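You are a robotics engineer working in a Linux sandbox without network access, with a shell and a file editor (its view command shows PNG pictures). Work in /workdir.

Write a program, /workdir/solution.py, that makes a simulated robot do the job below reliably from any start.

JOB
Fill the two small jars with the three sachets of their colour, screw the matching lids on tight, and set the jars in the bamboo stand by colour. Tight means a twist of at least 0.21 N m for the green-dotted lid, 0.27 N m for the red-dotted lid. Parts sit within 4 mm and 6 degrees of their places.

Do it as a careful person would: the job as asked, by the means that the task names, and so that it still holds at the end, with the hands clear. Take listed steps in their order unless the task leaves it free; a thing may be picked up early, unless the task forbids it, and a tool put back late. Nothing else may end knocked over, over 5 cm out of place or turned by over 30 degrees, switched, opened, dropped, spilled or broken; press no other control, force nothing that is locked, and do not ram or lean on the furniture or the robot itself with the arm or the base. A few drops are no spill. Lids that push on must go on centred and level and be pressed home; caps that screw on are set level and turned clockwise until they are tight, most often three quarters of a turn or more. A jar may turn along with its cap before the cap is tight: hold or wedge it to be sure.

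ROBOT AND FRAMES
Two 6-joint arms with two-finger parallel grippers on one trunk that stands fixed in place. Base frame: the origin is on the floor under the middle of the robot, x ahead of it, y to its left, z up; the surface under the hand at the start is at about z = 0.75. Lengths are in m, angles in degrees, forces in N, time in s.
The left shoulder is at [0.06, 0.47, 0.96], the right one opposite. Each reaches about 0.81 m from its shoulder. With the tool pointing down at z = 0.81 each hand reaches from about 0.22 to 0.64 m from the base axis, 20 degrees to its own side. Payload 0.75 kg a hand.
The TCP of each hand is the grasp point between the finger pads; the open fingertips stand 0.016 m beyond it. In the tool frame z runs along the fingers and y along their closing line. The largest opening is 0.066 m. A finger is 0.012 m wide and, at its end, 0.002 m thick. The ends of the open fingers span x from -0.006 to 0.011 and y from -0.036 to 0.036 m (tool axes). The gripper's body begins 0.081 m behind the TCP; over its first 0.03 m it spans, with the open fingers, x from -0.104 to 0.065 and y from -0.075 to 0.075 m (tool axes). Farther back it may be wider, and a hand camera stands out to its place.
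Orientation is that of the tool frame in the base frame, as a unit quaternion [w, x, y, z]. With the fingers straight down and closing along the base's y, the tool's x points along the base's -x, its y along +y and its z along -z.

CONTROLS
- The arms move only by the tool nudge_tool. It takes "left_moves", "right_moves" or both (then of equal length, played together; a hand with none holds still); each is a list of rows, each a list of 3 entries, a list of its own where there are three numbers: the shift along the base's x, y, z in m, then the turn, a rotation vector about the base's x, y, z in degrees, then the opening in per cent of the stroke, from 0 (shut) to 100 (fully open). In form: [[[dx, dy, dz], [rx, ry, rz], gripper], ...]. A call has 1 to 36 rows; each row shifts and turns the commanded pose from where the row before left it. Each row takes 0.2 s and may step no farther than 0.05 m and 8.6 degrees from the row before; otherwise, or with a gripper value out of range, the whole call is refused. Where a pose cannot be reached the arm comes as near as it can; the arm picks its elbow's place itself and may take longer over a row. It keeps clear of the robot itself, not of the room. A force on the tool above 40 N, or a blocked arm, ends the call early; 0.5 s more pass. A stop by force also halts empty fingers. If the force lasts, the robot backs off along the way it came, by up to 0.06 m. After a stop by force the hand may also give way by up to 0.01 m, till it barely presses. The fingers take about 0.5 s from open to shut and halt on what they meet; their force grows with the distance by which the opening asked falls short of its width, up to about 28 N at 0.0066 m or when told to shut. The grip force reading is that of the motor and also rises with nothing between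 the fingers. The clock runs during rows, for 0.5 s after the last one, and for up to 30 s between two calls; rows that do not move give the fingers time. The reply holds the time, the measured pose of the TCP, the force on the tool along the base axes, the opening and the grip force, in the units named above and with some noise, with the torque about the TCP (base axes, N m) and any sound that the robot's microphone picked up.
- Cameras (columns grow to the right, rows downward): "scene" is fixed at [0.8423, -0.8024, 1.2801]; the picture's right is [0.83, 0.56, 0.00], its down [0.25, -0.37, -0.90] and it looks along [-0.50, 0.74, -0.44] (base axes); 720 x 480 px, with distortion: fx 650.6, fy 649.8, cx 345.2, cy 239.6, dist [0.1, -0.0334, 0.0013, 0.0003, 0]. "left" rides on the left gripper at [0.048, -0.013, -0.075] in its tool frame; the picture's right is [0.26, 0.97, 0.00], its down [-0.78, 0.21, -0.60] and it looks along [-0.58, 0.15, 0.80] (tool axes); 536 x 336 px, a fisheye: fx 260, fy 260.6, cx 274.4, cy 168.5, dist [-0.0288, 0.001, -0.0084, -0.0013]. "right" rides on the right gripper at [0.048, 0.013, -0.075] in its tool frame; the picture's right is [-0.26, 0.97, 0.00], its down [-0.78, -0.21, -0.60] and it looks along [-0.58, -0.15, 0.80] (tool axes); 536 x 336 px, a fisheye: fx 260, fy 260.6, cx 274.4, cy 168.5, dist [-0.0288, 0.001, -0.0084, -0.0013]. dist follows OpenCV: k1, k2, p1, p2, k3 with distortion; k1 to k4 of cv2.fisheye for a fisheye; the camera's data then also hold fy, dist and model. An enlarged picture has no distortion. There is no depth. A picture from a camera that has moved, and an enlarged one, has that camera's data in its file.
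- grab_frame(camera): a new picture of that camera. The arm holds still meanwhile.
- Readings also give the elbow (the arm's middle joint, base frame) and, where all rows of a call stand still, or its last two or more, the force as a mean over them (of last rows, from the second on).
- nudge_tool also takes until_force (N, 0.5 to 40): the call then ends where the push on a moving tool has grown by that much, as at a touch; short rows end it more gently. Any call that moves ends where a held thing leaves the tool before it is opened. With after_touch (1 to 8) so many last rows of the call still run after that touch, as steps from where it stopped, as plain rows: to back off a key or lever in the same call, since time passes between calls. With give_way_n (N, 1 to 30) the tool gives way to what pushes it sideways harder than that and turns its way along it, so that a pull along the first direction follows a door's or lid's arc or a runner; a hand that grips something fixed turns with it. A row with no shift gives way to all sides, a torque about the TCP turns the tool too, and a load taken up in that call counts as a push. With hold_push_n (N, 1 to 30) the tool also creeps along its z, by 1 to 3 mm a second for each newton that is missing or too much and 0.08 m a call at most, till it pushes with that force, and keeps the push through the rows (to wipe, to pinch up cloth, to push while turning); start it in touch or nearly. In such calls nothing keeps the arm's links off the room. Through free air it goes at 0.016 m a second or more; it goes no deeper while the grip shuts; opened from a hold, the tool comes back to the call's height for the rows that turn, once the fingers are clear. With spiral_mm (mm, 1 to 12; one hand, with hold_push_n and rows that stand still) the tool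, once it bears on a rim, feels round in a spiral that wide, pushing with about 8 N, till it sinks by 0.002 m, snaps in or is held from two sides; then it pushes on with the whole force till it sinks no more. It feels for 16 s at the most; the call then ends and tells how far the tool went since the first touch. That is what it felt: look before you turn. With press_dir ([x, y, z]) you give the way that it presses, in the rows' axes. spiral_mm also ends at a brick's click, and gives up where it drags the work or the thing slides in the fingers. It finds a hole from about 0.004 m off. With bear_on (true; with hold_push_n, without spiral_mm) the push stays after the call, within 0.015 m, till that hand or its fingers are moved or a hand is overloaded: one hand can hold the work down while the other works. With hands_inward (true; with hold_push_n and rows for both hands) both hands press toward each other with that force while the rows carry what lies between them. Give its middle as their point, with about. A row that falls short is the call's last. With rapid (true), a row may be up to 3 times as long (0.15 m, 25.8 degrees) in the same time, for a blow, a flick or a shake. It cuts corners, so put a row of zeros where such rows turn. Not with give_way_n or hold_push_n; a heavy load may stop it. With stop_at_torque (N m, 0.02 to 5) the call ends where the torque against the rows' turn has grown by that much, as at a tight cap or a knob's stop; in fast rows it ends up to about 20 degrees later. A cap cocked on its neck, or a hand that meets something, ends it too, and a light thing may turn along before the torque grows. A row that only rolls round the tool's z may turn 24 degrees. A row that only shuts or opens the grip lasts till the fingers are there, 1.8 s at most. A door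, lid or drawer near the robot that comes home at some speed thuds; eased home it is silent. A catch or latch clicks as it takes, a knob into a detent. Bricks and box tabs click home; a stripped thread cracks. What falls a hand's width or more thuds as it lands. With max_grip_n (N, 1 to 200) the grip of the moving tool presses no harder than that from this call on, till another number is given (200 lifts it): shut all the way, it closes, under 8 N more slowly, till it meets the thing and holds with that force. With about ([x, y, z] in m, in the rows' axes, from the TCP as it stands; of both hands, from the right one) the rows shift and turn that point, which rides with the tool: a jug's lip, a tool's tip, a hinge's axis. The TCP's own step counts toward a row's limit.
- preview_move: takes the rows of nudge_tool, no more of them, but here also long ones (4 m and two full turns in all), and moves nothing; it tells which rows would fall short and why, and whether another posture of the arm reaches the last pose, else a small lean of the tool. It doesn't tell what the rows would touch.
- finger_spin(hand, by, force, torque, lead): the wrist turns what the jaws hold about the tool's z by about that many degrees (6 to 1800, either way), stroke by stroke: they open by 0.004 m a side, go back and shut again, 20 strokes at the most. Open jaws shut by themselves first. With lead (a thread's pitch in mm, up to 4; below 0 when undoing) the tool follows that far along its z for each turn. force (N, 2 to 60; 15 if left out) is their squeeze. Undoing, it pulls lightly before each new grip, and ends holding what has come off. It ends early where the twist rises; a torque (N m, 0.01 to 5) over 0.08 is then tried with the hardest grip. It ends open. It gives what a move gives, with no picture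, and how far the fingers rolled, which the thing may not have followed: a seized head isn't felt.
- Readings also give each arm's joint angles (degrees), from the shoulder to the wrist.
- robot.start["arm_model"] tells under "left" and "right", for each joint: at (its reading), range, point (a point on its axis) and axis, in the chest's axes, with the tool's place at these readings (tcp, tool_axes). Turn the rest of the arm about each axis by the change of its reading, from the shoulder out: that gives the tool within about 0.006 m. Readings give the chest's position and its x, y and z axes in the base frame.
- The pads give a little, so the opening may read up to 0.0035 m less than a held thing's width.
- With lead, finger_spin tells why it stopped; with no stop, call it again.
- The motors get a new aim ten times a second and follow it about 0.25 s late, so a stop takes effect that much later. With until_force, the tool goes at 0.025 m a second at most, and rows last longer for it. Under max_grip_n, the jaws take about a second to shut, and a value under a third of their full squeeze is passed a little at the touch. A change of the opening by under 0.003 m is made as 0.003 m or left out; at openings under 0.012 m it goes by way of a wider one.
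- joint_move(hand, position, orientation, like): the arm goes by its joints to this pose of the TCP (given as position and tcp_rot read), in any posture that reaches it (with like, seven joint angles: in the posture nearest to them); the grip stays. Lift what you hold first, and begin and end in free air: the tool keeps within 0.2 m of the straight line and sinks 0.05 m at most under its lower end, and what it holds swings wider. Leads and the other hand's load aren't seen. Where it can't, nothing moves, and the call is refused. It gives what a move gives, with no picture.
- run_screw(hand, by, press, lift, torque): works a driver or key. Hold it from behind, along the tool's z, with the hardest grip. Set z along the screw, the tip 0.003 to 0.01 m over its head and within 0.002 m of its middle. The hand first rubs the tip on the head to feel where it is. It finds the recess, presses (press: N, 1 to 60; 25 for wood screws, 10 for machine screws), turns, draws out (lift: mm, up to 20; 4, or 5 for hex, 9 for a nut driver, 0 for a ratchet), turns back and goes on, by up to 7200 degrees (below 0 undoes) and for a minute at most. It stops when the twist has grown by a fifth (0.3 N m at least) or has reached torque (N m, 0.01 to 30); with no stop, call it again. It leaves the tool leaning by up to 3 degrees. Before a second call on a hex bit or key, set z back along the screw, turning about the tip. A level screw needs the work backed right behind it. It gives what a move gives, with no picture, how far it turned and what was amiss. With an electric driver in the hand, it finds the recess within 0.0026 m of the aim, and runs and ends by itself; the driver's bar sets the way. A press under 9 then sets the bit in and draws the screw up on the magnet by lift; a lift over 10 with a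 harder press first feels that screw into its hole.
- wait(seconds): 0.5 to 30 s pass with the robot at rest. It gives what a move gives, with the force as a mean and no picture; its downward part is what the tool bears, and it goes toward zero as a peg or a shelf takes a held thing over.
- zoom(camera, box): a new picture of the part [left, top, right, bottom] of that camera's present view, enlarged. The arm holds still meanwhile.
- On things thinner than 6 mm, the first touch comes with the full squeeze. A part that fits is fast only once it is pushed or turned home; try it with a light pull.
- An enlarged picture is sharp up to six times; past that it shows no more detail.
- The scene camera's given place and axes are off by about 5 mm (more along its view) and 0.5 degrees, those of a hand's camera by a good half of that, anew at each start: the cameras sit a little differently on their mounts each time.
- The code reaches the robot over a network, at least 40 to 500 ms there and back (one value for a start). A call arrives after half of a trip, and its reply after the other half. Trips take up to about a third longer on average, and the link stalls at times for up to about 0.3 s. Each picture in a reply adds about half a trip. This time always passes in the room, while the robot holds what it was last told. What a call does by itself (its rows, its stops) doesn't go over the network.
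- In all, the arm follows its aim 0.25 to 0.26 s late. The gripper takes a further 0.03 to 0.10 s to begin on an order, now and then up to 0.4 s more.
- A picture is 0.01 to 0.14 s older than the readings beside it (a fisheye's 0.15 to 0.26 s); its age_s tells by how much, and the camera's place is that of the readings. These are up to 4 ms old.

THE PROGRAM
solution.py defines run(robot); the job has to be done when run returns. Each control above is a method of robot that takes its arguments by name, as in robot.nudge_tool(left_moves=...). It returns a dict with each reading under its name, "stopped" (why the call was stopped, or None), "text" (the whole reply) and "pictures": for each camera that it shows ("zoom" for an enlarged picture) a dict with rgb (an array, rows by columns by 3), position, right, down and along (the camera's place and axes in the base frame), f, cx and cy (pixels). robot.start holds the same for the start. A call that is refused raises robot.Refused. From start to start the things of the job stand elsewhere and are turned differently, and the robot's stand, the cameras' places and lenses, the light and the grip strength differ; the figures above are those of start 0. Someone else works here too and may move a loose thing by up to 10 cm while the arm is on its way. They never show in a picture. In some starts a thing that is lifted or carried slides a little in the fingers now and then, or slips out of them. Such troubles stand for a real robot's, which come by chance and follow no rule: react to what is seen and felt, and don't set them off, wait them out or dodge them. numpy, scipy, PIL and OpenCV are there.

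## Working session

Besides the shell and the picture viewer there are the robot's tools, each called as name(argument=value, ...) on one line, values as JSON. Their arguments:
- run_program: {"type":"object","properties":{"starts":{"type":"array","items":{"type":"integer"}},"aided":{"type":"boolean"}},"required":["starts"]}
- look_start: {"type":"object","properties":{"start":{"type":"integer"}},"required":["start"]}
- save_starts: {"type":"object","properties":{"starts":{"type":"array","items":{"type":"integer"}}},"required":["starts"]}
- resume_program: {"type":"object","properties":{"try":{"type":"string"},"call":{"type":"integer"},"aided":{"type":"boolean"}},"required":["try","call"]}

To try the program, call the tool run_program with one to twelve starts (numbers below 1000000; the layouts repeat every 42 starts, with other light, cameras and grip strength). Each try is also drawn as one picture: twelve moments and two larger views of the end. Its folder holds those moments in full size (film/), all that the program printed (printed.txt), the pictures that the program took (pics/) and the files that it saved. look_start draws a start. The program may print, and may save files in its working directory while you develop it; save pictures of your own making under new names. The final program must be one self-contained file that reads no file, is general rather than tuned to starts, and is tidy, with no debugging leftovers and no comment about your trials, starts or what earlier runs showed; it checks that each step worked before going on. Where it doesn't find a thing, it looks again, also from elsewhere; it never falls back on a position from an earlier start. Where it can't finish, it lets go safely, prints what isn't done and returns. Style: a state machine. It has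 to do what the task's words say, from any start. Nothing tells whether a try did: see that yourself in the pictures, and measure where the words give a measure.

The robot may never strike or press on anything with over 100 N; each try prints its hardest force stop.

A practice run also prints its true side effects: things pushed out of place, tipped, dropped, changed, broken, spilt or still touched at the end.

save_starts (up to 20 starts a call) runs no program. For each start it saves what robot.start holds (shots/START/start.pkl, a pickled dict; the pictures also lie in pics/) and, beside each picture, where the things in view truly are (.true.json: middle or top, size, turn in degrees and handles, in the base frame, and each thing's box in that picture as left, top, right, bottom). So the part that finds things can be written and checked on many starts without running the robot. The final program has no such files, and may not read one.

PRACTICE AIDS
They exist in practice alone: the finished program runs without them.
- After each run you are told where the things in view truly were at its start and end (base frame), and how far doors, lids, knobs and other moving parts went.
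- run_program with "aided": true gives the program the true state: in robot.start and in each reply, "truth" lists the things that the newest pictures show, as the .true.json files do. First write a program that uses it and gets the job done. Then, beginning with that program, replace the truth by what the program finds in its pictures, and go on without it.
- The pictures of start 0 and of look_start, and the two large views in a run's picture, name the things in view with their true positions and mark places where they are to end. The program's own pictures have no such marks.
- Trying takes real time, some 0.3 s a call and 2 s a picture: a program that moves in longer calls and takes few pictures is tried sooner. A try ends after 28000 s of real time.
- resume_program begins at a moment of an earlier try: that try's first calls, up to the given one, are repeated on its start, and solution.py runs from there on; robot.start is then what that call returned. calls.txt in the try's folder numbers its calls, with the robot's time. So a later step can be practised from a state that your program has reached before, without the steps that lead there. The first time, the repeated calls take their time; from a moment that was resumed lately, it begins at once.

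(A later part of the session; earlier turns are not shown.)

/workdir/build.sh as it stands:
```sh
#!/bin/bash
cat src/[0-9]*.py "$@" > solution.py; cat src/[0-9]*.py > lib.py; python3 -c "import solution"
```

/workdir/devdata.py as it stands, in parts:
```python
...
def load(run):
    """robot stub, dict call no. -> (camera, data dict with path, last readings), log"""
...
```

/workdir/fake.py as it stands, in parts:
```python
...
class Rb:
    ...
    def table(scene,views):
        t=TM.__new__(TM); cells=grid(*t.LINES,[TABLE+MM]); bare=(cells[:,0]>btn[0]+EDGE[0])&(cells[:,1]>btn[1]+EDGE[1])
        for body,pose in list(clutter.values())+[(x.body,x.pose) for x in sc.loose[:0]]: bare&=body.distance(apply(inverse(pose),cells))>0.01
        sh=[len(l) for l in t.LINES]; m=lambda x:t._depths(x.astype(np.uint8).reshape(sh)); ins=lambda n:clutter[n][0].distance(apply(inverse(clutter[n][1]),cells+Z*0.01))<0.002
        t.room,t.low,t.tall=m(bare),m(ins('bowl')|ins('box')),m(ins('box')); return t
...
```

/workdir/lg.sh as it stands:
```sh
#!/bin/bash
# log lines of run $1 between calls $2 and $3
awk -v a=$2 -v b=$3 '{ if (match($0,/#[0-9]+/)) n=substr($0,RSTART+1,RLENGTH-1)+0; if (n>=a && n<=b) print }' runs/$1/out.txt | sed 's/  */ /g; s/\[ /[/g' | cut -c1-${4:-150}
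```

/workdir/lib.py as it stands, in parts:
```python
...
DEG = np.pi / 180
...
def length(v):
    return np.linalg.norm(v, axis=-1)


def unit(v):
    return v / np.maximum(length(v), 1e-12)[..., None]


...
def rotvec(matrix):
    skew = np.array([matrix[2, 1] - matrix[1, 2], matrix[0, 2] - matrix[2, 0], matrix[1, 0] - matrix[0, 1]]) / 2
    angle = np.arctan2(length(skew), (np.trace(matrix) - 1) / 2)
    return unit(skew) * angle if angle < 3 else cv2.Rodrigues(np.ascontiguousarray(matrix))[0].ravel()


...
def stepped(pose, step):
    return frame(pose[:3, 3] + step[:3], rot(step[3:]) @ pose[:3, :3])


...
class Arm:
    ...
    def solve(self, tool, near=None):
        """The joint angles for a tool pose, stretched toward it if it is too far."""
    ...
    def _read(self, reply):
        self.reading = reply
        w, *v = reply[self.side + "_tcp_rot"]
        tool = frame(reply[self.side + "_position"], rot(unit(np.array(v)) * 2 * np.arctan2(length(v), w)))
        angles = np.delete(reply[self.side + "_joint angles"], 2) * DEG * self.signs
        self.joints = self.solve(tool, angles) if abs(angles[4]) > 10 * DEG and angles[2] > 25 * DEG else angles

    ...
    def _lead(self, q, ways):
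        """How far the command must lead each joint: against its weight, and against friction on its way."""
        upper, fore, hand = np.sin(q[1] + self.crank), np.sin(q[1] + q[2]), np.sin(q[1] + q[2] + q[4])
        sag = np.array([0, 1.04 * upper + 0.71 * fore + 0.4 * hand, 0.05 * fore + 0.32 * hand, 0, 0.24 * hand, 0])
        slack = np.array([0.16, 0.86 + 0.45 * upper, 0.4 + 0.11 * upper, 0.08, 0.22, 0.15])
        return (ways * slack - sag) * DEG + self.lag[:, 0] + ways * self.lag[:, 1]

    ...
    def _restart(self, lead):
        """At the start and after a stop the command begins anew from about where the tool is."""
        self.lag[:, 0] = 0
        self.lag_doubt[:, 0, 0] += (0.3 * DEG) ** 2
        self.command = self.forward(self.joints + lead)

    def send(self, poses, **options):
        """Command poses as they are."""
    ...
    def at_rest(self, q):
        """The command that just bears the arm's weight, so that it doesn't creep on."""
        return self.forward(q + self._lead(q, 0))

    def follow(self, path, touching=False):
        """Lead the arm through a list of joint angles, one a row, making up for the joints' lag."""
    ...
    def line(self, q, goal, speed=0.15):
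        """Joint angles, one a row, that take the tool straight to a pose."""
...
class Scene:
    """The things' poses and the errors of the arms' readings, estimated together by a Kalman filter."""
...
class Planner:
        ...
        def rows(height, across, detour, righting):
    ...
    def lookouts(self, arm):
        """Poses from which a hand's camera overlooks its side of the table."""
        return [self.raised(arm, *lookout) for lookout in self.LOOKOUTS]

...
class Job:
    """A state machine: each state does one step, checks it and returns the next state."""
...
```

```bash
cd /workdir && cat an51.py; python3 an51.py 028 2>&1 | tail -20 | cut -c1-200
```

```text
# things that jumped while no hand was near; sounds
import sys,glob,pickle,numpy as np
for run in sorted(sum((glob.glob('runs/%s_*'%a) for a in sys.argv[1:]),[])):
    log=pickle.load(open(run+'/log.pkl','rb')); st=pickle.load(open(run+'/start.pkl','rb'))
    def things(r):
        T=r.get('truth'); T=T.get('things',T) if isinstance(T,dict) else T
        return [t for t in T or [] if 'centre' in t and 'slim' not in t['name']]
    known={}; out=[]; touched=[]
    for t in things(st): known.setdefault(t['name'],[]).append(np.array(t['centre']))
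    for i,(n,k,r) in enumerate(log):
        for s in ('left','right'):
            if s+'_position' in r and r[s+'_grasp_force']>3: touched.append(np.array(r[s+'_position']))
        for key in r:
            if 'sound' in key or 'hear' in key: out.append('#%d %s %s'%(i+1,key,r[key]))
        for t in things(r):
            c=np.array(t['centre']); L=known.setdefault(t['name'],[])
            if L and min(np.linalg.norm(c-p) for p in L)>0.008:
                if not touched or min(np.linalg.norm(c-p) for p in touched)>0.06: out.append('#%d %s %s'%(i+1,t['name'],c))
            L.append(c)
    print(run[5:],out[:6])
028_start1 ['#91 small jar [ 0.362 -0.123  0.817]', '#93 small jar [ 0.334 -0.037  0.819]']
028_start2 []
028_start3 ['#168 green-dotted lid [ 0.304 -0.355  0.758]', '#207 small jar [ 0.426 -0.472  0.821]', '#243 small jar [ 0.356 -0.425  0.835]']
028_start4 ['#507 small jar [ 0.392 -0.021  0.798]']
028_start5 ['#590 bamboo jar stand [0.497 0.042 0.762]']
028_start6 ['#367 small jar [ 0.38  -0.283  0.817]', '#369 small jar [ 0.478 -0.362  0.818]']
028_start8 ['#276 heard thud']
028_start9 ['#444 heard thud']
```

```bash
cd /workdir && ./lg.sh 028_start4 486 525 190 | grep -v "slim tea" | head -50; cat an53.py; python3 an53.py 028_start4 500 512
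```

```text
 #487 settle r 8 calls [0.3 0.5 0.7] [-0. 0. -0.1] q [43. 26. 115. 0. 38. -12.]
#488 lift_lid green jar t 912 open 56.5 58.6
 #489 touch r [0.3 1.2 0.9] [0.2 -0. -0. ] F [0.8, 1.9, -1.5]
 #490 sight r green-dotted lid OK cov 1.00 odd -1.0 saw [0.3 0.4 0.1] now [337.1 -216.3 30.9] y57 t0.4 ERR [-2. -2.4 -0.1] tilt 0/0.4
#490 set_lid green jar t 914 open 56.5 58.6
 #493 sight r green-dotted lid OK cov 1.00 odd -1.0 saw [-0.6 0.1 -0.1] now [275. -47.1 156.2] y-147 t3.8 ERR [-2. -1.6 0.2] tilt 4/3.8
 #502 settle r 9 calls [-2.9 -5.1 -8.2] [0.2 -0.1 0.1] q [63. 27. 82. 0. 69. -147.]
set_lid: the right hand doesn't get to its aim
 TRUE bamboo jar stand [397. -88. 12.] 28.0 0
 TRUE small jar [287. -41. 67.] -37.0 0
 TRUE small jar [515. -266. 67.] -26.0 0
 TRUE green-dotted lid [284. -46. 142.] 70.0 1
 TRUE red-dotted lid [515. -266. 129.] -10.0 0
 TRUE sachet rack [389. 119. 25.] -97.0 0
#503 recover green jar t 941 open 56.5 58.6
 #505 touch l [0.7 -0.2 2. ] [-0.3 -0.2 0.1] F [0.4, -0.3, -1.1]
 #506 sight r green-dotted lid OK cov 1.00 odd -1.0 saw [-0.8 0.2 -0.2] now [281.8 -47.2 134. ] y-148 t1.0 ERR [-2.3 -1.4 0. ] tilt 1/1.0
 #517 settle r 9 calls [0.2 -0.1 -1.4] [-0.2 0.1 -0.2] q [43. 24. 114. 0. 41. -12.]
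 #518 touch r [0.4 -0.2 2.9] [-0.4 0.3 -0.2] F [-1.4, -2.1, 8.7]
 #520 touch r [1. 1.5 1.2] [0.2 -0. 0.1] F [2.2, 1.3, -0.1]
#520 survey green jar t 976 open 65.9 65.9
 #525 tips right True 0.83 [0.6 -1. 2. ]
from devdata import *
import sys
r,pics,log=load('runs/'+sys.argv[1])
for i in range(int(sys.argv[2]),int(sys.argv[3])+1):
    n,k,rep=log[i-1]
    if n!='nudge_tool': continue
    side='right' if 'right_moves' in k else 'left'; rows=np.array([x[0] for x in k[side+'_moves']])
    print(i,side,len(rows),'rows t',rep['time_s'],'pos',np.array(rep[side+'_position'])*1000,'open',rep[side+'_opening'],'grip',rep[side+'_grasp_force'],'peak z',np.cumsum(rows[:,2]).max().round(3),'vmax',(length(rows).max()/0.2).round(2),rep['stopped'],rep.get('heard'))
500 right 4 rows t 937.6 pos [280.1 -42.9 905. ] open 0.0586 grip 32.4 peak z -0.001 vmax 0.04 None None
501 right 4 rows t 939.2 pos [280.7 -43.  904.7] open 0.0586 grip 32.6 peak z -0.001 vmax 0.04 None None
502 right 4 rows t 940.8 pos [280.5 -43.  904.7] open 0.0586 grip 33.1 peak z -0.0 vmax 0.03 None None
504 left 3 rows t 942.5 pos [298.8 -35.  840.6] open 0.0659 grip 0.0 peak z 0.0 vmax 0.0 None None
505 left 9 rows t 945.0 pos [303.1  14.4 847.8] open 0.0659 grip 0.0 peak z 0.013 vmax 0.07 None None
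507 right 36 rows t 953.8 pos [ 343.8 -213.4  840.7] open 0.0586 grip 32.9 peak z 0.011 vmax 0.14 None None
508 right 6 rows t 955.8 pos [ 343.2 -213.6  777.1] open 0.0586 grip 33.4 peak z -0.028 vmax 0.14 None None
509 right 5 rows t 957.5 pos [ 340.7 -213.2  781.5] open 0.0586 grip 33.3 peak z 0.008 vmax 0.03 None None
510 right 4 rows t 959.1 pos [ 340.7 -211.8  782.9] open 0.0586 grip 33.1 peak z 0.006 vmax 0.03 None None
511 right 4 rows t 960.6 pos [ 340.1 -212.   784.2] open 0.0586 grip 33.4 peak z 0.007 vmax 0.03 None None
512 right 4 rows t 962.2 pos [ 339.4 -211.4  784.7] open 0.0586 grip 33.0 peak z 0.006 vmax 0.03 None None
```

```bash
cd /workdir && cat > an80.py <<'E'
from devdata import *
import sys
r,pics,log=load('runs/'+sys.argv[1])
for i in range(int(sys.argv[2]),int(sys.argv[3])+1):
    n,k,rep=log[i-1]
    if n!='nudge_tool': continue
    side='right' if 'right_moves' in k else 'left'; rows=np.array([x[0] for x in k[side+'_moves']])
    print(i,side[0],len(rows),'sum',rows.sum(0)*1000,'pos',np.array(rep[side+'_position'])*1000,'op %.1f'%(rep[side+'_opening']*1000),'F',rep[side+'_force'],'q',np.delete(rep[side+'_joint angles'],2),(rep['stopped'] or '')[:30])
E
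python3 an80.py 028_start4 489 502
```

```text
489 r 7 sum [-0.9  0.1 30.3] pos [ 339.  -210.5  801.6] op 58.6 F [0.8, 1.9, -1.5] q [ 42.8  21.8 114.    0.5  42.8 -12. ] 
491 r 36 sum [-63.1 154.3 151.4] pos [278.3 -57.7 954.2] op 58.6 F [-7.0, -14.5, -4.5] q [  61.3   19.9   83.4    1.9   72.  -137.3] 
492 r 9 sum [ -4.5  12.5 -19.4] pos [273.6 -43.8 927. ] op 58.6 F [2.1, 1.6, -1.3] q [  62.4   23.4   83.3    2.4   68.9 -148.9] 
494 r 6 sum [  3.    1.1 -15.1] pos [277.3 -42.9 913.1] op 58.6 F [2.0, 1.3, -1.0] q [  62.4   24.7   83.9    1.5   67.  -148. ] 
495 r 4 sum [ 1.1 -0.8 -1.8] pos [277.9 -43.  911.1] op 58.6 F [-0.3, 0.4, -1.3] q [  62.5   25.    83.8    1.1   67.  -147.3] 
496 r 4 sum [ 1.3 -0.2 -1.6] pos [278.6 -43.7 910.6] op 58.6 F [1.2, 1.2, 0.1] q [  62.5   25.1   83.6    0.8   67.3 -147.5] 
497 r 4 sum [ 0.6 -0.1 -1.3] pos [279.6 -44.2 908.8] op 58.6 F [2.2, 2.3, 0.0] q [  62.5   25.5   83.4    0.4   67.6 -147.3] 
498 r 4 sum [-0.3  0.4 -1.3] pos [279.2 -43.2 907.7] op 58.6 F [-1.9, -2.1, -2.2] q [  62.5   26.    82.8    0.7   68.1 -147.4] 
499 r 4 sum [ 0.7  0.  -1.2] pos [279.6 -43.  906.6] op 58.6 F [-0.7, 0.2, 0.0] q [  62.5   26.3   82.5    0.6   68.4 -147.4] 
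500 r 4 sum [ 0.3  0.1 -1.2] pos [280.1 -42.9 905. ] op 58.6 F [2.5, 4.7, 0.8] q [  62.6   26.6   82.3    0.4   68.5 -147.3] 
501 r 4 sum [ 0.2  0.2 -0.9] pos [280.7 -43.  904.7] op 58.6 F [2.6, 4.5, -0.2] q [  62.6   26.9   81.9    0.2   69.  -147.1] 
502 r 4 sum [ 0.1  0.2 -0.2] pos [280.5 -43.  904.7] op 58.6 F [2.3, 1.7, 1.0] q [  62.6   26.9   81.8    0.2   69.1 -147.1] 
```

```bash
cd /workdir && cat devdata.py | head -70; python3 - <<'E'
import pickle
log=pickle.load(open('/workdir/runs/028_start4/log.pkl','rb'))
for i in (494,497,501):
    n,k,r=log[i-1]; print(k); print(r['text'][:600])
E
```

```text
from lib import *
import pickle,glob,json
np.set_printoptions(suppress=True,linewidth=220,precision=1)
class Rb: pass
def load(run):
    """robot stub, dict call no. -> (camera, data dict with path, last readings), log"""
    r=Rb(); r.start=pickle.load(open(run+'/start.pkl','rb')); log=pickle.load(open(run+'/log.pkl','rb'))
    files=sorted(glob.glob(run+'/pics/*.png'),key=lambda f:int(f.split('/')[-1].split('_')[0]))[3:]; pics={}; fi=0; last=r.start
    for i,(n,k,rep) in enumerate(log):
        if 'left_position' in rep: last=rep
        for c,p in (rep.get('pictures') or {}).items():
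            pics[i+1]=(k.get('camera'),dict(p,path=files[fi],kind=n),last); fi+=1
    return r,pics,log
def pic(scene,entry):
    cam,d,last=entry; d=dict(d,rgb=cv2.imread(d['path'])[...,::-1])
    for a in scene.arms: a._read(last)
    if cam=='scene': return None,Picture(d)
    a=scene.arms[cam=='right']; return a,a._picture(d)
def image(p): return np.ascontiguousarray(p.rgb[...,::-1].astype(np.uint8))
def draw(p,thing,pose,im=None,col=(255,0,255),view=None):
    im=image(p) if im is None else im
    for k,pts,o in thing.outline(apply(inverse(pose),p.eye)):
        if len(pts):
            pts=apply(pose,pts)
            if view: pts=pts[view(pts)]
            for u in p.pixels(pts): cv2.circle(im,(int(u[0]*16),int(u[1]*16)),16,col,-1,cv2.LINE_AA,4)
    return im
def tile(ims,cols,path='tmp/m.png',scale=1.0,labels=None):
    ims=[cv2.resize(i,None,fx=scale,fy=scale,interpolation=cv2.INTER_AREA) for i in ims]; h=max(i.shape[0] for i in ims); w=max(i.shape[1] for i in ims)
    out=np.zeros((h*-(-len(ims)//cols),w*cols,3),np.uint8)
    for n,i in enumerate(ims):
        if labels: cv2.putText(i,str(labels[n]),(3,14),0,0.5,(0,255,255),1)
        out[n//cols*h:n//cols*h+i.shape[0],n%cols*w:n%cols*w+i.shape[1]]=i
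    cv2.imwrite(path,out)
def pz(p): return '%s y%.1f t%.1f' % (p[:3, 3] * 1000 - [0, 0, 750], heading(p[:3, 0]) / DEG, tilt(p) / DEG)
def restore(run, call):
    """job at the last state begun at or before this call, with the arms' readings of that call"""
    r,pics,log=load('runs/'+run); job=Job(r); sc=job.scene; S=pickle.load(open('runs/'+run+'/survey.pkl','rb'))
    n,name,snap=[s for s in S['states'] if s[0]<=call][-1]; snap=pickle.loads(snap); M=sc.arms+sc.things
    sc.state[:]=snap['state']; sc.doubt=snap['doubt']
    for t,(a,h,c) in zip(sc.things,snap['things']): t.anchor,t.holder,t.colour=a,(M[h] if h is not None else None),c; t.is_missed=False
    for a,(j,c,g,l,d) in zip(sc.arms,snap['arms']): a.joints,a.command,a.grip,a.lag,a.lag_doubt=j,c,g,l,d
    last=[rep for _,_,rep in log[:call] if 'left_position' in rep][-1]
    for a in sc.arms: a._read(last)
    job.jar=snap['jar'] and sc.jars[snap['jar']]; job.sachet=None if snap['sachet'] is None else sc.sachets[snap['sachet']]; job.tight={sc.jars[c] for c in snap['tight']}
    if S['table']: job.plan.table=TableMap.__new__(TableMap); job.plan.table.__dict__.update(S['table'])
    return job,pics,log
{'right_moves': [[[-0.0035, -0.0021, -0.0119], [1.0, -0.1, -0.0], 0.0], [[0.0046, 0.0028, -0.0061], [-1.3, -0.2, -0.5], 0.0], [[0.0029, 0.0017, -0.0038], [-0.8, -0.2, -0.3], 0.0], [[-0.0, 0.0, 0.0], [0.0, -0.0, 0.0], 0.0], [[-0.0, 0.0, 0.0], [0.0, -0.0, 0.0], 0.0], [[-0.001, -0.0013, 0.0067], [0.7, -0.3, 0.2], 0.0]]}
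time_s: 928.1
left_position: [0.2987, -0.0349, 0.8403]
left_tcp_rot: [0.468, 0.545, 0.509, -0.474]
left_force: [-0.6, 0.3, 0.1]
left_wrist_torque: [-0.02, 0.0, 0.04]
left_opening: 0.0565
left_grasp_force: 33.2
left_joint angles: [51.2, 45.2, 0.0, 107.2, -46.9, -63.5, 18.2]
left_elbow: [0.2201, 0.2712, 1.1293]
right_position: [0.2773, -0.0429, 0.9131]
right_tcp_rot: [-0.037, 0.965, 0.258, 0.017]
right_force: [2.0, 1.3, -1.0]
right_wrist_torque: [-0.07, 0.1, 0.02]
right_opening: 0.0586
right_grasp_force: 33.2
right_joint angles: [62.4, 24.7, 0.0, 83.9, 1.5, 67.0, -148.0]
right_elbow: [0.1429, -0
{'right_moves': [[[0.0015, 0.0013, -0.0077], [-1.1, 0.3, -0.2], 0.0], [[0.0, -0.0, -0.0], [-0.0, -0.0, -0.0], 0.0], [[0.0, -0.0, -0.0], [-0.0, -0.0, -0.0], 0.0], [[-0.0009, -0.0014, 0.0064], [0.7, -0.3, 0.1], 0.0]]}
time_s: 932.8
left_position: [0.2987, -0.0349, 0.8403]
left_tcp_rot: [0.468, 0.545, 0.509, -0.474]
left_force: [0.2, 0.4, -0.1]
left_wrist_torque: [-0.03, 0.0, 0.04]
left_opening: 0.0565
left_grasp_force: 32.6
left_joint angles: [51.2, 45.2, 0.0, 107.2, -46.9, -63.5, 18.2]
left_elbow: [0.2201, 0.2712, 1.1293]
right_position: [0.2796, -0.0442, 0.9088]
right_tcp_rot: [-0.025, 0.966, 0.256, 0.018]
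right_force: [2.2, 2.3, 0.0]
right_wrist_torque: [-0.15, 0.14, -0.01]
right_opening: 0.0586
right_grasp_force: 33.0
right_joint angles: [62.5, 25.5, 0.0, 83.4, 0.4, 67.6, -147.3]
right_elbow: [0.144, -0
{'right_moves': [[[0.0011, 0.0016, -0.0073], [-1.0, 0.4, 0.2], 0.0], [[0.0, -0.0, -0.0], [-0.0, -0.0, -0.0], 0.0], [[0.0, -0.0, -0.0], [-0.0, -0.0, -0.0], 0.0], [[-0.0009, -0.0014, 0.0064], [0.7, -0.3, -0.1], 0.0]]}
time_s: 939.2
left_position: [0.2987, -0.0349, 0.8403]
left_tcp_rot: [0.468, 0.545, 0.509, -0.474]
left_force: [-0.3, 0.1, -0.2]
left_wrist_torque: [-0.06, -0.04, 0.03]
left_opening: 0.0565
left_grasp_force: 33.4
left_joint angles: [51.2, 45.2, 0.0, 107.2, -47.0, -63.4, 18.2]
left_elbow: [0.2201, 0.2712, 1.1293]
right_position: [0.2807, -0.043, 0.9047]
right_tcp_rot: [-0.016, 0.967, 0.256, 0.011]
right_force: [2.6, 4.5, -0.2]
right_wrist_torque: [-0.19, 0.18, -0.02]
right_opening: 0.0586
right_grasp_force: 32.6
right_joint angles: [62.6, 26.9, 0.0, 81.9, 0.2, 69.0, -147.1]
right_elbow: [0.1471
```

```bash
cd /workdir && python3 - <<'E'
import pickle
log=pickle.load(open('/workdir/runs/028_start4/log.pkl','rb'))
for i in (491,492):
    n,k,r=log[i-1]; print({a:b for a,b in r.items() if not a.startswith('left') and a not in('text','truth','pictures','chest axes','chest position')})
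for i in (261,262,378,379,391):
    n,k,r=log[i-1]; print(i,n,{a:b for a,b in r.items() if 'reach' in a or a in('stopped','right_joint angles')})
E
grep -E "settle r" runs/028_start4/out.txt | awk '{print $1,$4}' | tr '\n' ';' | cut -c1-1500
```

```text
{'stopped': None, 'time_s': 923.1, 'right_position': [0.2783, -0.0577, 0.9542], 'right_tcp_rot': [-0.042, 0.987, 0.156, 0.012], 'right_force': [-7.0, -14.5, -4.5], 'right_wrist_torque': [0.34, -0.22, -0.05], 'right_opening': 0.0586, 'right_grasp_force': 32.7, 'right_joint angles': [61.3, 19.9, 0.0, 83.4, 1.9, 72.0, -137.3], 'right_elbow': [0.1361, -0.3311, 1.2218], "right joints allow a turn about the tool's z of": [310.0, -30.0], 'stops so far': '1, the hardest at 40 N'}
{'stopped': None, 'time_s': 925.6, 'right_position': [0.2736, -0.0438, 0.927], 'right_tcp_rot': [-0.042, 0.964, 0.263, 0.011], 'right_force': [2.1, 1.6, -1.3], 'right_wrist_torque': [0.06, 0.09, 0.02], 'right_opening': 0.0586, 'right_grasp_force': 33.0, 'right_joint angles': [62.4, 23.4, 0.0, 83.3, 2.4, 68.9, -148.9], 'right_elbow': [0.1401, -0.316, 1.2119], "right joints allow a turn about the tool's z of": [320.0, -20.0], 'stops so far': '1, the hardest at 40 N'}
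261 nudge_tool {'stopped': None, 'right_joint angles': [31.2, -3.1, 0.0, 132.9, -52.3, 0.1, 26.8], 'right hand out of reach, approached as far as the arm can': "row 22 (row 22: the arm can't take that pose from this posture; short by 0.006 m and 3.0 degrees)"}
262 grab_frame {'stopped': None}
378 nudge_tool {'stopped': None, 'right_joint angles': [41.0, 5.1, 0.0, 121.5, 16.7, 3.6, -90.7], 'right hand out of reach, approached as far as the arm can': "row 15 (row 15: the arm can't take that pose from this posture; short by 0.001 m and 5.0 degrees)"}
379 grab_frame {'stopped': None}
391 grab_frame {'stopped': None}
#90 1;#95 5;#165 1;#173 1;#177 4;#256 1;#297 9;#300 3;#315 9;#321 1;#413 8;#416 3;#423 1;#431 1;#433 2;#446 7;#479 9;#487 8;#502 9;#517 9;
```

```bash
cd /workdir && cat > an81.py <<'E'
# wrist spin near the singularity, per call
from devdata import *
import sys
res=[]
for run in sorted(sum((glob.glob('runs/%s_*'%a) for a in sys.argv[1:]),[])):
    r,pics,log=load(run); sc=Scene(r); Q={a:a.joints.copy() for a in sc.arms}
    for i,(n,k,rep) in enumerate(log):
        if n!='nudge_tool': continue
        a=sc.arms['right_moves' in k]; q=a.joints; path=[q]
        for s,t,g in k[a.side+'_moves']:
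            a.command=stepped(a.command,np.r_[s,np.array(t)*DEG]); path.append(a.solve(a.command,path[-1]))
        path=np.array(path)/DEG
        for b in sc.arms: b._read(rep)
        short=[x for x in rep if 'out of reach' in x]
        if rep['stopped'] or short: a._restart(0 if rep['stopped'] else a._lead(a.joints,0))
        near=np.abs(path[:,4])<12; m=near[1:]|near[:-1]
        if m.any():
            spin=np.abs(np.diff(path[:,3]))[m]
            res.append((spin.sum(),spin.max(),m.sum(),run[5:],i+1,a.side,bool(short) and rep[short[0]][:50],path[1:][m][:,3:5].round().astype(int).tolist()))
res.sort(key=lambda x:-x[0]); print(len(res))
for j,x in enumerate(res):
    if j<25 or x[6]: print('%3d %.0f %.0f %d'%(j,*x[:3]),*x[3:7],str(x[7]).replace(' ','')[:110])
print(np.percentile([x[0] for x in res],[50,75,90,95]))
E
python3 an81.py 023 025 028
```

```text
401
  0 239 60 17 023_start26 434 left False [[-13,9],[-22,8],[-32,7],[-41,6],[-51,6],[-60,5],[-72,4],[-62,2],[-53,1],[7,0],[-33,-1],[-20,-3],[-11,-4],[-1,
  1 232 88 12 028_start9 259 left False [[-8,9],[-17,7],[-25,5],[-32,3],[-22,2],[66,0],[-3,-2],[5,-3],[15,-5],[24,-7],[18,-12],[13,-16]]
  2 231 85 11 025_start39 256 right False [[-30,-10],[-39,-7],[-48,-5],[-55,-2],[30,0],[-36,2],[-26,3],[-17,5],[-7,6],[2,8],[-5,14]]
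  3 183 55 12 025_start29 478 right False [[-43,9],[-32,7],[-23,5],[-14,3],[-3,2],[52,0],[15,-2],[24,-4],[34,-5],[44,-7],[36,-10],[29,-12]]
  4 183 35 18 023_start26 255 left False [[-9,9],[-18,9],[-26,8],[-35,7],[-43,6],[-51,5],[-61,4],[-69,4],[-59,2],[-51,1],[-16,0],[-30,-1],[-19,-2],[-12
  5 179 15 20 028_start4 74 right False [[3,-11],[10,-10],[16,-9],[24,-7],[13,-6],[3,-5],[-7,-4],[-19,-3],[-29,-2],[-35,-1],[-51,-1],[-62,1],[-67,1],[
  6 175 88 4 023_start18 491 right False [[-32,-6],[56,0],[-26,7],[-23,13]]
  7 172 25 17 025_start36 363 left False [[-13,8],[-3,7],[6,6],[14,5],[24,4],[34,4],[42,3],[52,2],[57,1],[82,0],[63,-2],[50,-3],[41,-4],[32,-6],[22,-7]
  8 170 65 9 023_start14 667 right False [[12,-12],[20,-8],[29,-5],[20,-2],[71,0],[6,2],[-4,5],[-12,7],[-7,14]]
  9 160 26 17 025_start36 440 left False [[-8,-9],[-16,-7],[-25,-6],[-36,-4],[-45,-3],[-54,-1],[-28,0],[-33,1],[-28,1],[-15,2],[-7,3],[2,4],[11,5],[22,
 10 155 25 16 025_start36 482 right False [[37,-10],[28,-8],[20,-7],[10,-6],[1,-4],[-9,-3],[-14,-1],[-9,0],[-35,1],[-43,3],[-54,4],[-44,6],[-34,8],[-24,
 11 151 87 4 028_start4 378 right row 15 (row 15: the arm can't take that pose from  [[-23,7],[38,1],[-49,-7],[-47,-14]]
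 12 150 38 13 023_start26 564 right False [[-10,12],[-18,10],[-26,8],[-35,6],[-42,4],[-52,2],[-71,0],[-32,-2],[-21,-4],[-10,-6],[0,-8],[10,-9],[3,-19]]
 13 148 15 18 023_start23 501 left False [[32,-11],[41,-9],[49,-7],[57,-5],[66,-3],[55,-3],[47,-1],[36,-1],[30,0],[15,1],[7,2],[-3,3],[-12,4],[-22,5],[
 14 146 26 15 023_start15 553 right False [[10,11],[8,5],[17,4],[25,3],[35,2],[43,1],[65,0],[39,-1],[32,-2],[24,-3],[13,-4],[3,-5],[-5,-6],[-15,-7],[-8,
 15 145 28 16 025_start30 667 left False [[36,-10],[42,-7],[32,-6],[23,-5],[14,-4],[6,-2],[-7,-1],[0,0],[-28,1],[-34,2],[-43,3],[-35,5],[-27,6],[-19,7]
 16 143 30 14 023_start22 487 left False [[34,-10],[42,-5],[33,-4],[24,-3],[14,-1],[-16,0],[-3,1],[-12,2],[-22,3],[-31,5],[-23,6],[-12,8],[-3,10],[-3,1
 17 140 25 15 025_start33 354 left False [[21,-9],[12,-7],[3,-6],[-6,-5],[-14,-4],[-23,-2],[-35,-1],[-60,0],[-47,1],[-42,3],[-34,4],[-26,5],[-18,6],[-1
 18 140 21 16 028_start4 71 right False [[-1,11],[4,8],[-6,7],[-13,5],[-23,4],[-33,2],[-39,1],[-60,0],[-57,-2],[-69,-3],[-78,-5],[-88,-6],[-79,-8],[-7
 19 139 69 4 025_start31 258 left False [[18,7],[88,0],[21,-6],[22,-13]]
 20 138 13 17 025_start38 359 right False [[-52,-11],[-59,-9],[-65,-6],[-72,-4],[-63,-3],[-52,-2],[-46,-1],[-33,0],[-26,2],[-14,3],[-6,4],[2,5],[11,6],[
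 21 137 76 4 028_start4 390 right row 17 (row 17: the arm can't take that pose from  [[-4,6],[73,4],[112,9],[119,15]]
 22 131 14 15 023_start23 355 left False [[22,-8],[13,-6],[2,-5],[-5,-4],[-15,-3],[-25,-1],[-31,0],[-45,1],[-52,3],[-42,4],[-34,5],[-23,6],[-14,7],[-5,
 23 131 14 14 025_start37 493 right False [[-34,11],[-24,9],[-15,8],[-5,6],[4,4],[15,2],[20,1],[33,-1],[40,-3],[52,-5],[42,-7],[33,-9],[25,-12],[16,-14]
 24 129 25 12 023_start22 491 right False [[-30,8],[-21,7],[-12,5],[-3,3],[9,2],[-1,0],[24,-2],[33,-4],[44,-5],[51,-7],[43,-10],[34,-12]]
190 16 5 5 028_start4 261 right row 22 (row 22: the arm can't take that pose from  [[-42,-10],[-41,-3],[-35,4],[-33,11],[-30,18]]
[ 14.8  67.3 119.3 138.5]
```

```bash
cd /workdir
cat > exp1.py <<'E'
def body(robot):
    job = Job(robot); a = job.right; pl = job.plan
    def probe(tag):
        for k in (0, 2, 1):
            a.lag[:] = 0
            path = a.line(a.joints, pl.lookouts(a)[k]); a.follow(path, True); print(tag, k, 'miss', np.round((path[-1] - a.joints) / DEG, 2))
    np.set_printoptions(precision=2)
    probe('fresh')
    a.command = stepped(a.command, np.array([0.015, 0.01, -0.01, 0.03, -0.03, 0.03]))
    probe('desync')
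    for trial in range(2):
        r = a.reading; t0 = r['time_s']; print('before', r['right_position'], r['right_joint angles'])
        pose = a.at_rest(a.joints); v = rotvec(pose[:3, :3]); quat = np.r_[np.cos(length(v) / 2), unit(v) * np.sin(length(v) / 2)]
        reply = robot.joint_move(hand='right', position=pose[:3, 3].tolist(), orientation=quat.tolist(), like=r['right_joint angles'])
        print('asked', pose[:3, 3] * 1000); print({k: v for k, v in reply.items() if not k.startswith('left') and k not in ('text', 'truth')}, reply['time_s'] - t0)
        a._read(reply); a.command = pose
        a.send([a.command] * 3); print('after', a.reading['right_position'], a.reading['right_joint angles'])
        probe('resync')
E
./build.sh src/dev.py exp1.py
```

```text
(no output)
```

run_program(starts=[0])

```text
start 0: the program ran to its end; ended at 40 s after 16 calls; force stops 0; side effects: none; picture: runs/029_start0/film.png
truly, at the start (base frame, m): bamboo jar stand middle [0.583, -0.164, 0.762], turned -24.0 degrees; small jar middle [0.546, -0.4, 0.817], turned -121.0 degrees; slim tea sachet middle [0.367, 0.037, 0.816], turned -97.0 degrees; slim tea sachet middle [0.354, -0.074, 0.816], turned -97.0 degrees; slim tea sachet middle [0.404, -0.024, 0.816], turned -97.0 degrees; small jar middle [0.507, -0.303, 0.817], turned 137.0 degrees; slim tea sachet middle [0.361, -0.018, 0.816], turned -97.0 degrees; slim tea sachet middle [0.411, 0.032, 0.816], turned -97.0 degrees; slim tea sachet middle [0.397, -0.079, 0.816], turned -97.0 degrees; green-dotted lid middle [0.418, -0.262, 0.758], turned -85.0 degrees; red-dotted lid middle [0.371, -0.359, 0.758], turned -94.0 degrees; sachet rack middle [0.382, -0.021, 0.775], turned -97.0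 degrees; cereal bowl middle [0.68, -0.33, 0.784], turned -90.0 degrees; kitchen scale tare button middle [0.607, 0.041, 0.769], slid to -0.0 (shut 0.0, open 0.002)
truly, at the end (base frame, m): bamboo jar stand middle [0.583, -0.164, 0.762], turned -24.0 degrees; small jar middle [0.546, -0.4, 0.817], turned -121.0 degrees; slim tea sachet middle [0.367, 0.037, 0.816], turned -97.0 degrees; slim tea sachet middle [0.354, -0.074, 0.816], turned -97.0 degrees; slim tea sachet middle [0.404, -0.024, 0.816], turned -97.0 degrees; small jar middle [0.507, -0.303, 0.817], turned 137.0 degrees; slim tea sachet middle [0.361, -0.018, 0.816], turned -97.0 degrees; slim tea sachet middle [0.411, 0.032, 0.816], turned -97.0 degrees; slim tea sachet middle [0.397, -0.079, 0.816], turned -97.0 degrees; green-dotted lid middle [0.418, -0.262, 0.758], turned -85.0 degrees; red-dotted lid middle [0.371, -0.359, 0.758], turned -94.0 degrees; sachet rack middle [0.382, -0.021, 0.775], turned -97.0 degrees; kitchen scale tare button middle [0.607, 0.041, 0.769], slid to -0.0 (shut 0.0, open 0.002)
truly, parts that move: kitchen scale tare button slides from 0 (shut) to 2 (open) mm: -0 at the start, -0 to -0 on the way, -0 at the end
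```

```bash
cd /workdir && cut -c1-700 runs/029_start0/out.txt
```

```text
fresh 0 miss [-0.04 -0.23 -0.12  0.04  0.09  0.13]
fresh 2 miss [-0.11 -0.26 -0.16  0.1  -0.02 -0.23]
fresh 1 miss [ 0.15 -0.21 -0.1  -0.03  0.2  -0.2 ]
desync 0 miss [-0.43  1.66 -0.54  0.23 -4.07 -2.04]
desync 2 miss [ 1.03  1.66 -0.15  0.24 -4.16 -0.57]
desync 1 miss [-1.75  1.81  0.95  1.1  -5.51 -4.08]
before [0.2184, -0.2347, 1.0293] [56.8, -25.1, 0.0, 122.2, -1.1, 65.7, 4.0]
asked [ 218.45 -234.62 1033.12]
{'stopped': None, 'time_s': 18.9, 'right_position': [0.2181, -0.2344, 1.0291], 'right_tcp_rot': [0.134, -0.441, 0.885, 0.068], 'right_force': [3.6, 5.3, 5.1], 'right_wrist_torque': [-0.29, 0.13, -0.01], 'right_opening': 0.0659, 'right_grasp_force': 0.0, 'right_joint angles': [56.8, -25.1, 0.0, 122.2, -1.0, 65.6, 4.0], 'right_elbow': [0.0199, -0.531, 1.257], 'chest position': [-0.0, 0.0, 0.9602], 'chest axes': [[1.0, 0.0, 0.0], [0.0, 1.0, 0.0], [0.0, 0.0, 1.0]], 'pictures': {}} 1.0
after [0.218, -0.2346, 1.0288] [56.8, -25.1, 0.0, 122.3, -1.0, 65.6, 4.0]
resync 0 miss [ 0.14 -0.13 -0.32 -0.17 -0.1   0.23]
resync 2 miss [-0.15  0.12 -0.34  0.12 -0.1  -0.15]
resync 1 miss [-0.09  0.05 -0.35  0.3   0.09 -0.56]
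before [0.2317, -0.2255, 1.0183] [55.1, -23.3, 0.0, 123.4, -0.2, 60.2, 0.4]
asked [ 231.86 -225.28 1022.62]
{'stopped': None, 'time_s': 29.9, 'right_position': [0.2319, -0.2252, 1.0185], 'right_tcp_rot': [0.154, -0.452, 0.875, 0.079], 'right_force': [2.0, 3.0, 5.2], 'right_wrist_torque': [-0.27, 0.18, 0.0], 'right_opening': 0.0659, 'right_grasp_force': 0.1, 'right_joint angles': [55.1, -23.3, 0.0, 123.4, -0.3, 60.1, 0.4], 'right_elbow': [0.0232, -0.5229, 1.2589], 'chest position': [-0.0, 0.0, 0.9602], 'chest axes': [[1.0, 0.0, 0.0], [0.0, 1.0, 0.0], [0.0, 0.0, 1.0]], 'pictures': {}} 1.0
after [0.2318, -0.2254, 1.0182] [55.1, -23.3, 0.0, 123.5, -0.3, 60.0, 0.4]
resync 0 miss [ 0.02 -0.2  -0.31  0.03 -0.11 -0.06]
resync 2 miss [-0.01  0.07 -0.26  0.04  0.   -0.02]
resync 1 miss [ 0.08 -0.12 -0.14 -0.14 -0.06 -0.12]
```

```bash
cd /workdir && ./lg.sh 028_start9 440 470 170 | grep -v "slim tea" | head -30; python3 pk.py 0.6 028_start9:452,466,470,474,478,482 2>&1 | tail -3; cat pk.py
```

```text
#440 lift_lid green jar t 799 open 57.1 57.4
 #441 touch r [-0.6 -0.6 -1.6] [0. 0. 0.] F [5.2, 7.5, -2.1]
 #442 sight r green-dotted lid OK cov 1.00 odd -1.0 saw [0.1 -0.2 0.7] now [343.2 -76.3 28.9] y159 t0.4 ERR [-2.9 -2.3 -0.1] tilt 0/0.4
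#442 set_lid green jar t 801 open 57.1 57.4
HOOK ('set_lid', 2, 'slip', ['0.97'])
 DROP at [289. 10.7 156.5] y-148 t0.1
set_lid: the green-dotted lid has slipped out
 TRUE bamboo jar stand [516. -60. 12.] 7.0 0
 TRUE small jar [288. 18. 67.] -108.0 0
 TRUE small jar [514. -280. 67.] 160.0 0
 TRUE green-dotted lid [309. -64. 8.] 89.0 180
 TRUE red-dotted lid [514. -280. 129.] 43.0 0
 TRUE sachet rack [373. 177. 25.] -102.0 0
#447 recover green jar t 811 open 57.1 0.0
 #449 touch l [0. 0.4 1.1] [-0.2 -0.1 0.1] F [-1.1, 2.8, 1.8]
 #451 touch r [0.3 1.4 0.3] [0. 0. 0.1] F [-5.8, -14.0, -6.2]
#451 find_again green jar t 819 open 66.1 24.1
 #457 sight r stand NO cov 0.00 odd -1.0 saw [-17. -17. 0.] now [514.5 -64. 0. ] y5 t0.0 ERR [-1.5 -4. 0. ] tilt 0/0.0
 #458 sight r green jar OK cov 0.79 odd 2.3 saw [0.8 2.3 -2.6] now [286.7 16.4 0. ] y93 t0.0 ERR [-1.3 -1.5 0. ] tilt 0/0.0
 #459 sight r rack OK cov 1.00 odd 1.8 saw [2. 5.3 -0.7] now [373.4 174.2 0.1] y-102 t0.0 ERR [0.4 -2.8 0.1] tilt 0/0.0
 #462 sight r stand OK cov 1.00 odd 1.0 saw [-0.8 -3. 0.5] now [514.6 -65.9 -0. ] y4 t0.0 ERR [-1.4 -5.9 -0. ] tilt 0/0.0
 #465 sight r red jar OK cov 0.90 odd 0.4 saw [-0.8 0.5 0.7] now [508.5 -283.6 0. ] y15 t0.0 ERR [-5.5 -3.6 0. ] tilt 0/0.0
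find_again: the green-dotted lid isn't found
 TRUE bamboo jar stand [516. -60. 12.] 7.0 0
 TRUE small jar [288. 18. 67.] -108.0 0
 TRUE small jar [514. -280. 67.] 160.0 0
 TRUE green-dotted lid [309. -64. 8.] 89.0 180
 TRUE red-dotted lid [514. -280. 129.] 43.0 0
 TRUE sachet rack [373. 177. 25.] -102.0 0
    for i in map(int,ids.split(',')): ims.append(cv2.imread(pics[i][1]['path'])); lab.append(run[4:]+' %d'%i)
                                                            ~~~~^^^
KeyError: 452
import sys
from devdata import *
ims=[];lab=[]
for a in sys.argv[2:]:
    run,ids=a.split(':'); r,pics,log=load('runs/'+run)
    for i in map(int,ids.split(',')): ims.append(cv2.imread(pics[i][1]['path'])); lab.append(run[4:]+' %d'%i)
n=len(ims); tile(ims,min(n,4),scale=float(sys.argv[1]),labels=lab)
```

```bash
cd /workdir && cat an76.py | head -30; python3 an76.py 021 023 025 2>&1 | cut -c1-220 | tail -45
```

```text
# in-hand jumps of held things (truth relative to the hand between consecutive pictures while the grip stays shut)
import sys,glob,pickle,numpy as np,re
for run in sorted(sum((glob.glob('runs/%s_*'%a) for a in sys.argv[1:]),[])):
    out=[]; state=''
    for l in open(run+'/out.txt'):
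        m=re.match(r'#\d+ (\w+)',l)
        if m: state=m[1]
        m=re.search(r'#(\d+) sight r (.*?) OK cov .* odd ([\d.]+) saw \[(.*?)\] now \[(.*?)\]',l)
        if m and float(m[5].split()[2])>8 and state!='screw_lid' and state!='inspect':
            d=np.array(m[4].split(),float); lim=6 if 'sachet' in m[2] else 3.5
            if np.linalg.norm(d)>lim: out.append('#%s %s %s %s'%(m[1],state,m[2].split()[-1],np.round(d).astype(int)))
    if out: print(run[5:],out[:6])
021_start0 ['#228 insert_sachet sachet [ 4 -6 -6]']
021_start14 ['#74 present_jar jar [ 2  5 -5]', '#88 insert_sachet sachet [ 0 -3 -6]', '#134 insert_sachet sachet [ 0 -4 -7]']
021_start15 ['#246 insert_sachet sachet [-1 -4 -8]']
021_start16 ['#455 stand_jar jar [-10  -5   2]']
021_start19 ['#161 put_jar jar [ 4  1 -6]']
021_start7 ['#85 present_jar jar [ 2  4 -3]', '#100 insert_sachet sachet [ -3  -4 -14]']
023_start15 ['#102 insert_sachet sachet [-2 -2 -6]', '#169 put_jar jar [-3 -2  0]', '#253 insert_sachet sachet [  0  -6 -10]', '#331 pick_lid lid [-2 -2  2]']
023_start24 ['#93 insert_sachet sachet [-3  4  4]']
023_start25 ['#81 present_jar jar [ 1  5 -5]', '#149 put_jar jar [ 4  0 -2]']
023_start27 ['#545 stand_jar jar [-6 -6  1]', '#557 stand_jar jar [ 7  5 -1]']
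025_start28 ['#90 present_jar jar [ -3   1 -10]', '#263 put_jar jar [-2 -5  3]', '#265 put_jar jar [1 5 0]']
025_start31 ['#97 insert_sachet sachet [ -6  -8 -22]']
025_start33 ['#247 put_jar jar [ 2 24 -8]', '#372 put_jar jar [ 4  1 -7]', '#538 stand_jar jar [-8 -1  1]']
025_start34 ['#385 put_jar jar [ 0  2 -4]']
025_start38 ['#102 insert_sachet sachet [ 0 -4 -7]', '#161 put_jar jar [ 1  1 -4]', '#466 stand_jar jar [-1  0 -4]']
025_start39 ['#178 present_jar jar [ 0  3 -2]', '#473 stand_jar jar [-9  0  2]', '#479 stand_jar jar [10  0 -1]']
```

```bash
cd /workdir && grep -E "^#|^[a-z_]+: |HOOK|DROP" runs/028_start5/out.txt | cut -c1-110 | awk '/#517/{f=1} f' | head -70; ./lg.sh 028_start5 505 520 170 | grep -v TRUE
```

```text
 #505 sight r green jar OK cov 0.70 odd 1.3 saw [0.2 -1.3 0.3] now [377.2 -148. -0.1] y66 t0.0 ERR [0.2 0. -0.1] tilt 0/0.0
 #508 settle r 3 calls [-0.3 -0.4 1.3] [0.2 -0.3 -0.1] q [23. 38. 142. -44. -84. 3.]
 #517 settle r 9 calls [0.4 0.7 3.3] [0.1 -0.6 0.3] q [30. 39. 134. -39. -79. 6.]
take_jar: the right hand doesn't get to its aim
#518 recover green jar t 908 open 66.0 66.0
#518 find_again green jar t 908 open 66.0 66.0
```

```bash
cd /workdir && grep -E "^#|^[a-z_]+: |HOOK|DROP" runs/028_start5/out.txt | cut -c1-110 | awk '/#518/{f=1} f' | grep -v "find_again \|choose_step" | head -60; python3 an80.py 028_start5 507 517 | cut -c1-170
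```

```text
#518 recover green jar t 908 open 66.0 66.0
#531 take_jar green jar t 931 open 66.0 66.0
#543 put_jar green jar t 957 open 66.0 56.7
#544 stand_jar green jar t 957 open 66.0 56.7
#567 take_jar red jar t 999 open 66.0 66.0
#584 put_jar red jar t 1038 open 66.0 56.4
#586 stand_jar red jar t 1040 open 66.0 56.4
HOOK ('stand_jar', 2, 'slip', ['0.6'])
   DROP at [ 471.7 -125.6   30. ] y36 t0.9
stand_jar: the red jar has slid in the fingers
#607 recover red jar t 1078 open 66.0 56.4
#637 take_jar red jar t 1120 open 66.0 66.0
#649 put_jar red jar t 1144 open 66.0 56.7
#650 stand_jar red jar t 1144 open 66.0 56.7
#669 inspect red jar t 1184 open 66.0 66.0
inspect: the green jar has left its well
#677 recover red jar t 1202 open 66.0 66.0
find_again: the stand isn't found
#710 recover red jar t 1248 open 66.0 66.0
#710 survey red jar t 1248 open 66.0 66.0
find_again: the stand isn't found
#820 recover red jar t 1376 open 66.0 66.0
find_again: the stand isn't found
#852 recover red jar t 1422 open 66.0 66.0
find_again: the stand isn't found
#884 recover red jar t 1466 open 66.0 66.0
find_again: the stand isn't found
#917 recover red jar t 1512 open 66.0 66.0
find_again: the stand isn't found
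#949 recover red jar t 1557 open 66.0 66.0
#949 survey red jar t 1557 open 66.0 66.0
#1034 take_jar green jar t 1647 open 66.0 66.0
take_jar: the stand isn't where it was
#1042 recover green jar t 1661 open 66.0 66.0
#1048 take_jar green jar t 1668 open 66.0 66.0
take_jar: the stand isn't where it was
#1056 recover green jar t 1681 open 66.0 66.0
find_again: the stand isn't found
#1089 recover green jar t 1728 open 66.0 66.0
find_again: the stand isn't found
#1121 finish green jar t 1774 open 66.0 66.0
507 r 4 sum [0.9 0.1 0.9] pos [ 351.6 -192.7  844.4] op 66.0 F [-0.7, 0.5, 1.5] q [ 23.4  37.3 141.6 -44.1 -84.    2.9] 
508 r 4 sum [ 0.4  0.1 -1. ] pos [ 351.3 -193.1  841.7] op 66.0 F [0.5, -0.2, -4.3] q [ 23.4  37.6 141.5 -44.1 -83.8   3. ] 
509 r 9 sum [18.1 41.2 -4.5] pos [ 370.7 -152.5  834.2] op 66.0 F [5.1, 1.2, -9.3] q [ 29.7  39.7 134.  -38.5 -79.1   6.7] 
510 r 4 sum [-0.4  0.3  0.1] pos [ 368.3 -151.7  839.1] op 66.0 F [-3.4, -0.3, 2.9] q [ 30.   38.9 134.6 -38.2 -79.3   6.5] 
511 r 4 sum [ 0.1  0.1 -0.2] pos [ 370.2 -152.1  834.6] op 66.0 F [1.3, 1.2, -2.2] q [ 29.7  39.7 134.  -38.6 -79.3   6.6] 
512 r 4 sum [-0.7  0.3  0. ] pos [ 368.4 -151.2  836.6] op 66.0 F [-2.0, -2.3, 0.3] q [ 30.   39.4 134.3 -38.3 -79.4   6.4] 
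513 r 4 sum [-0.4  0.  -0.5] pos [ 368.1 -152.2  832.3] op 66.0 F [-0.1, -1.3, -3.1] q [ 29.8  39.7 134.3 -38.6 -79.    6.5] 
514 r 4 sum [0.6 0.2 0.5] pos [ 368.6 -150.7  835.7] op 66.0 F [-1.3, -1.7, 1.9] q [ 30.1  39.3 134.2 -38.3 -79.1   6.4] 
515 r 4 sum [0.1 0.1 0.5] pos [ 368.5 -150.8  835.4] op 66.0 F [-0.7, 0.3, -4.4] q [ 30.   39.3 134.2 -38.4 -79.    6.4] 
516 r 4 sum [ 0.2 -0.3 -0.2] pos [ 368.6 -152.2  833.9] op 66.0 F [-1.7, -1.6, -0.7] q [ 30.1  39.6 134.4 -37.8 -79.2   6.3] 
517 r 4 sum [0.1 0.1 0.4] pos [ 369.6 -151.1  838.5] op 66.0 F [-1.3, 0.0, -0.9] q [ 29.9  39.  134.2 -38.5 -79.1   6.2] 
```

```bash
cd /workdir && cat > an82.py <<'E'
# calls in which the opening changed while the grip stayed shut, or that were stopped
from devdata import *
import sys
for run in sorted(sum((glob.glob('runs/%s_*'%a) for a in sys.argv[1:]),[])):
    try: log=pickle.load(open(run+'/log.pkl','rb'))
    except Exception: continue
    last={}; out=[]
    for i,(n,k,rep) in enumerate(log):
        if n!='nudge_tool': continue
        for side in ('left','right'):
            if side+'_moves' in k:
                g=k[side+'_moves'][0][2]; o=rep[side+'_opening']; rows=np.array([x[0] for x in k[side+'_moves']])
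                if side in last and last[side][0]==0 and g==0 and abs(o-last[side][1])>0.002:
                    out.append('#%d %s open %.0f->%.0f rows %d from %s to %s planned %s %s %s'%(i+1,side,last[side][1]*1000,o*1000,len(rows),np.array(last[side][2])*1000,np.array(rep[side+'_position'])*1000,rows.sum(0)*1000,(rep['stopped'] or '')[:110],rep.get('heard')))
                last[side]=(g,o,rep[side+'_position'])
    for o in out[:3]: print(run[5:],o)
E
python3 an82.py 007 008 009 010 014 015 017 018 019 020 021 022 023 024 025 027 2>&1 | cut -c1-300 | head -40
```

```text
008_start2 #61 right open 59->56 rows 4 from [ 504.3 -359.9  886.1] to [ 504.  -355.4  875.8] planned [0 0 0]  None
010_start2 #47 right open 52->49 rows 8 from [ 492.8 -268.1  878.6] to [ 494.3 -266.2 1046.8] planned [ -0.4   2.7 173.2]  None
014_start2 #34 right open 51->49 rows 8 from [ 500.8 -362.5  879. ] to [ 500.8 -359.6 1045.8] planned [  1.    1.5 173.2]  None
021_start18 #205 right open 57->0 rows 35 from [ 428.7 -333.9  859. ] to [ 417.7 -301.7 1005.6] planned [-100.6  298.5    7.8] stopped in row 10 (right hand): the held thing left the tool; the commanded pose is now the measured one thud
```

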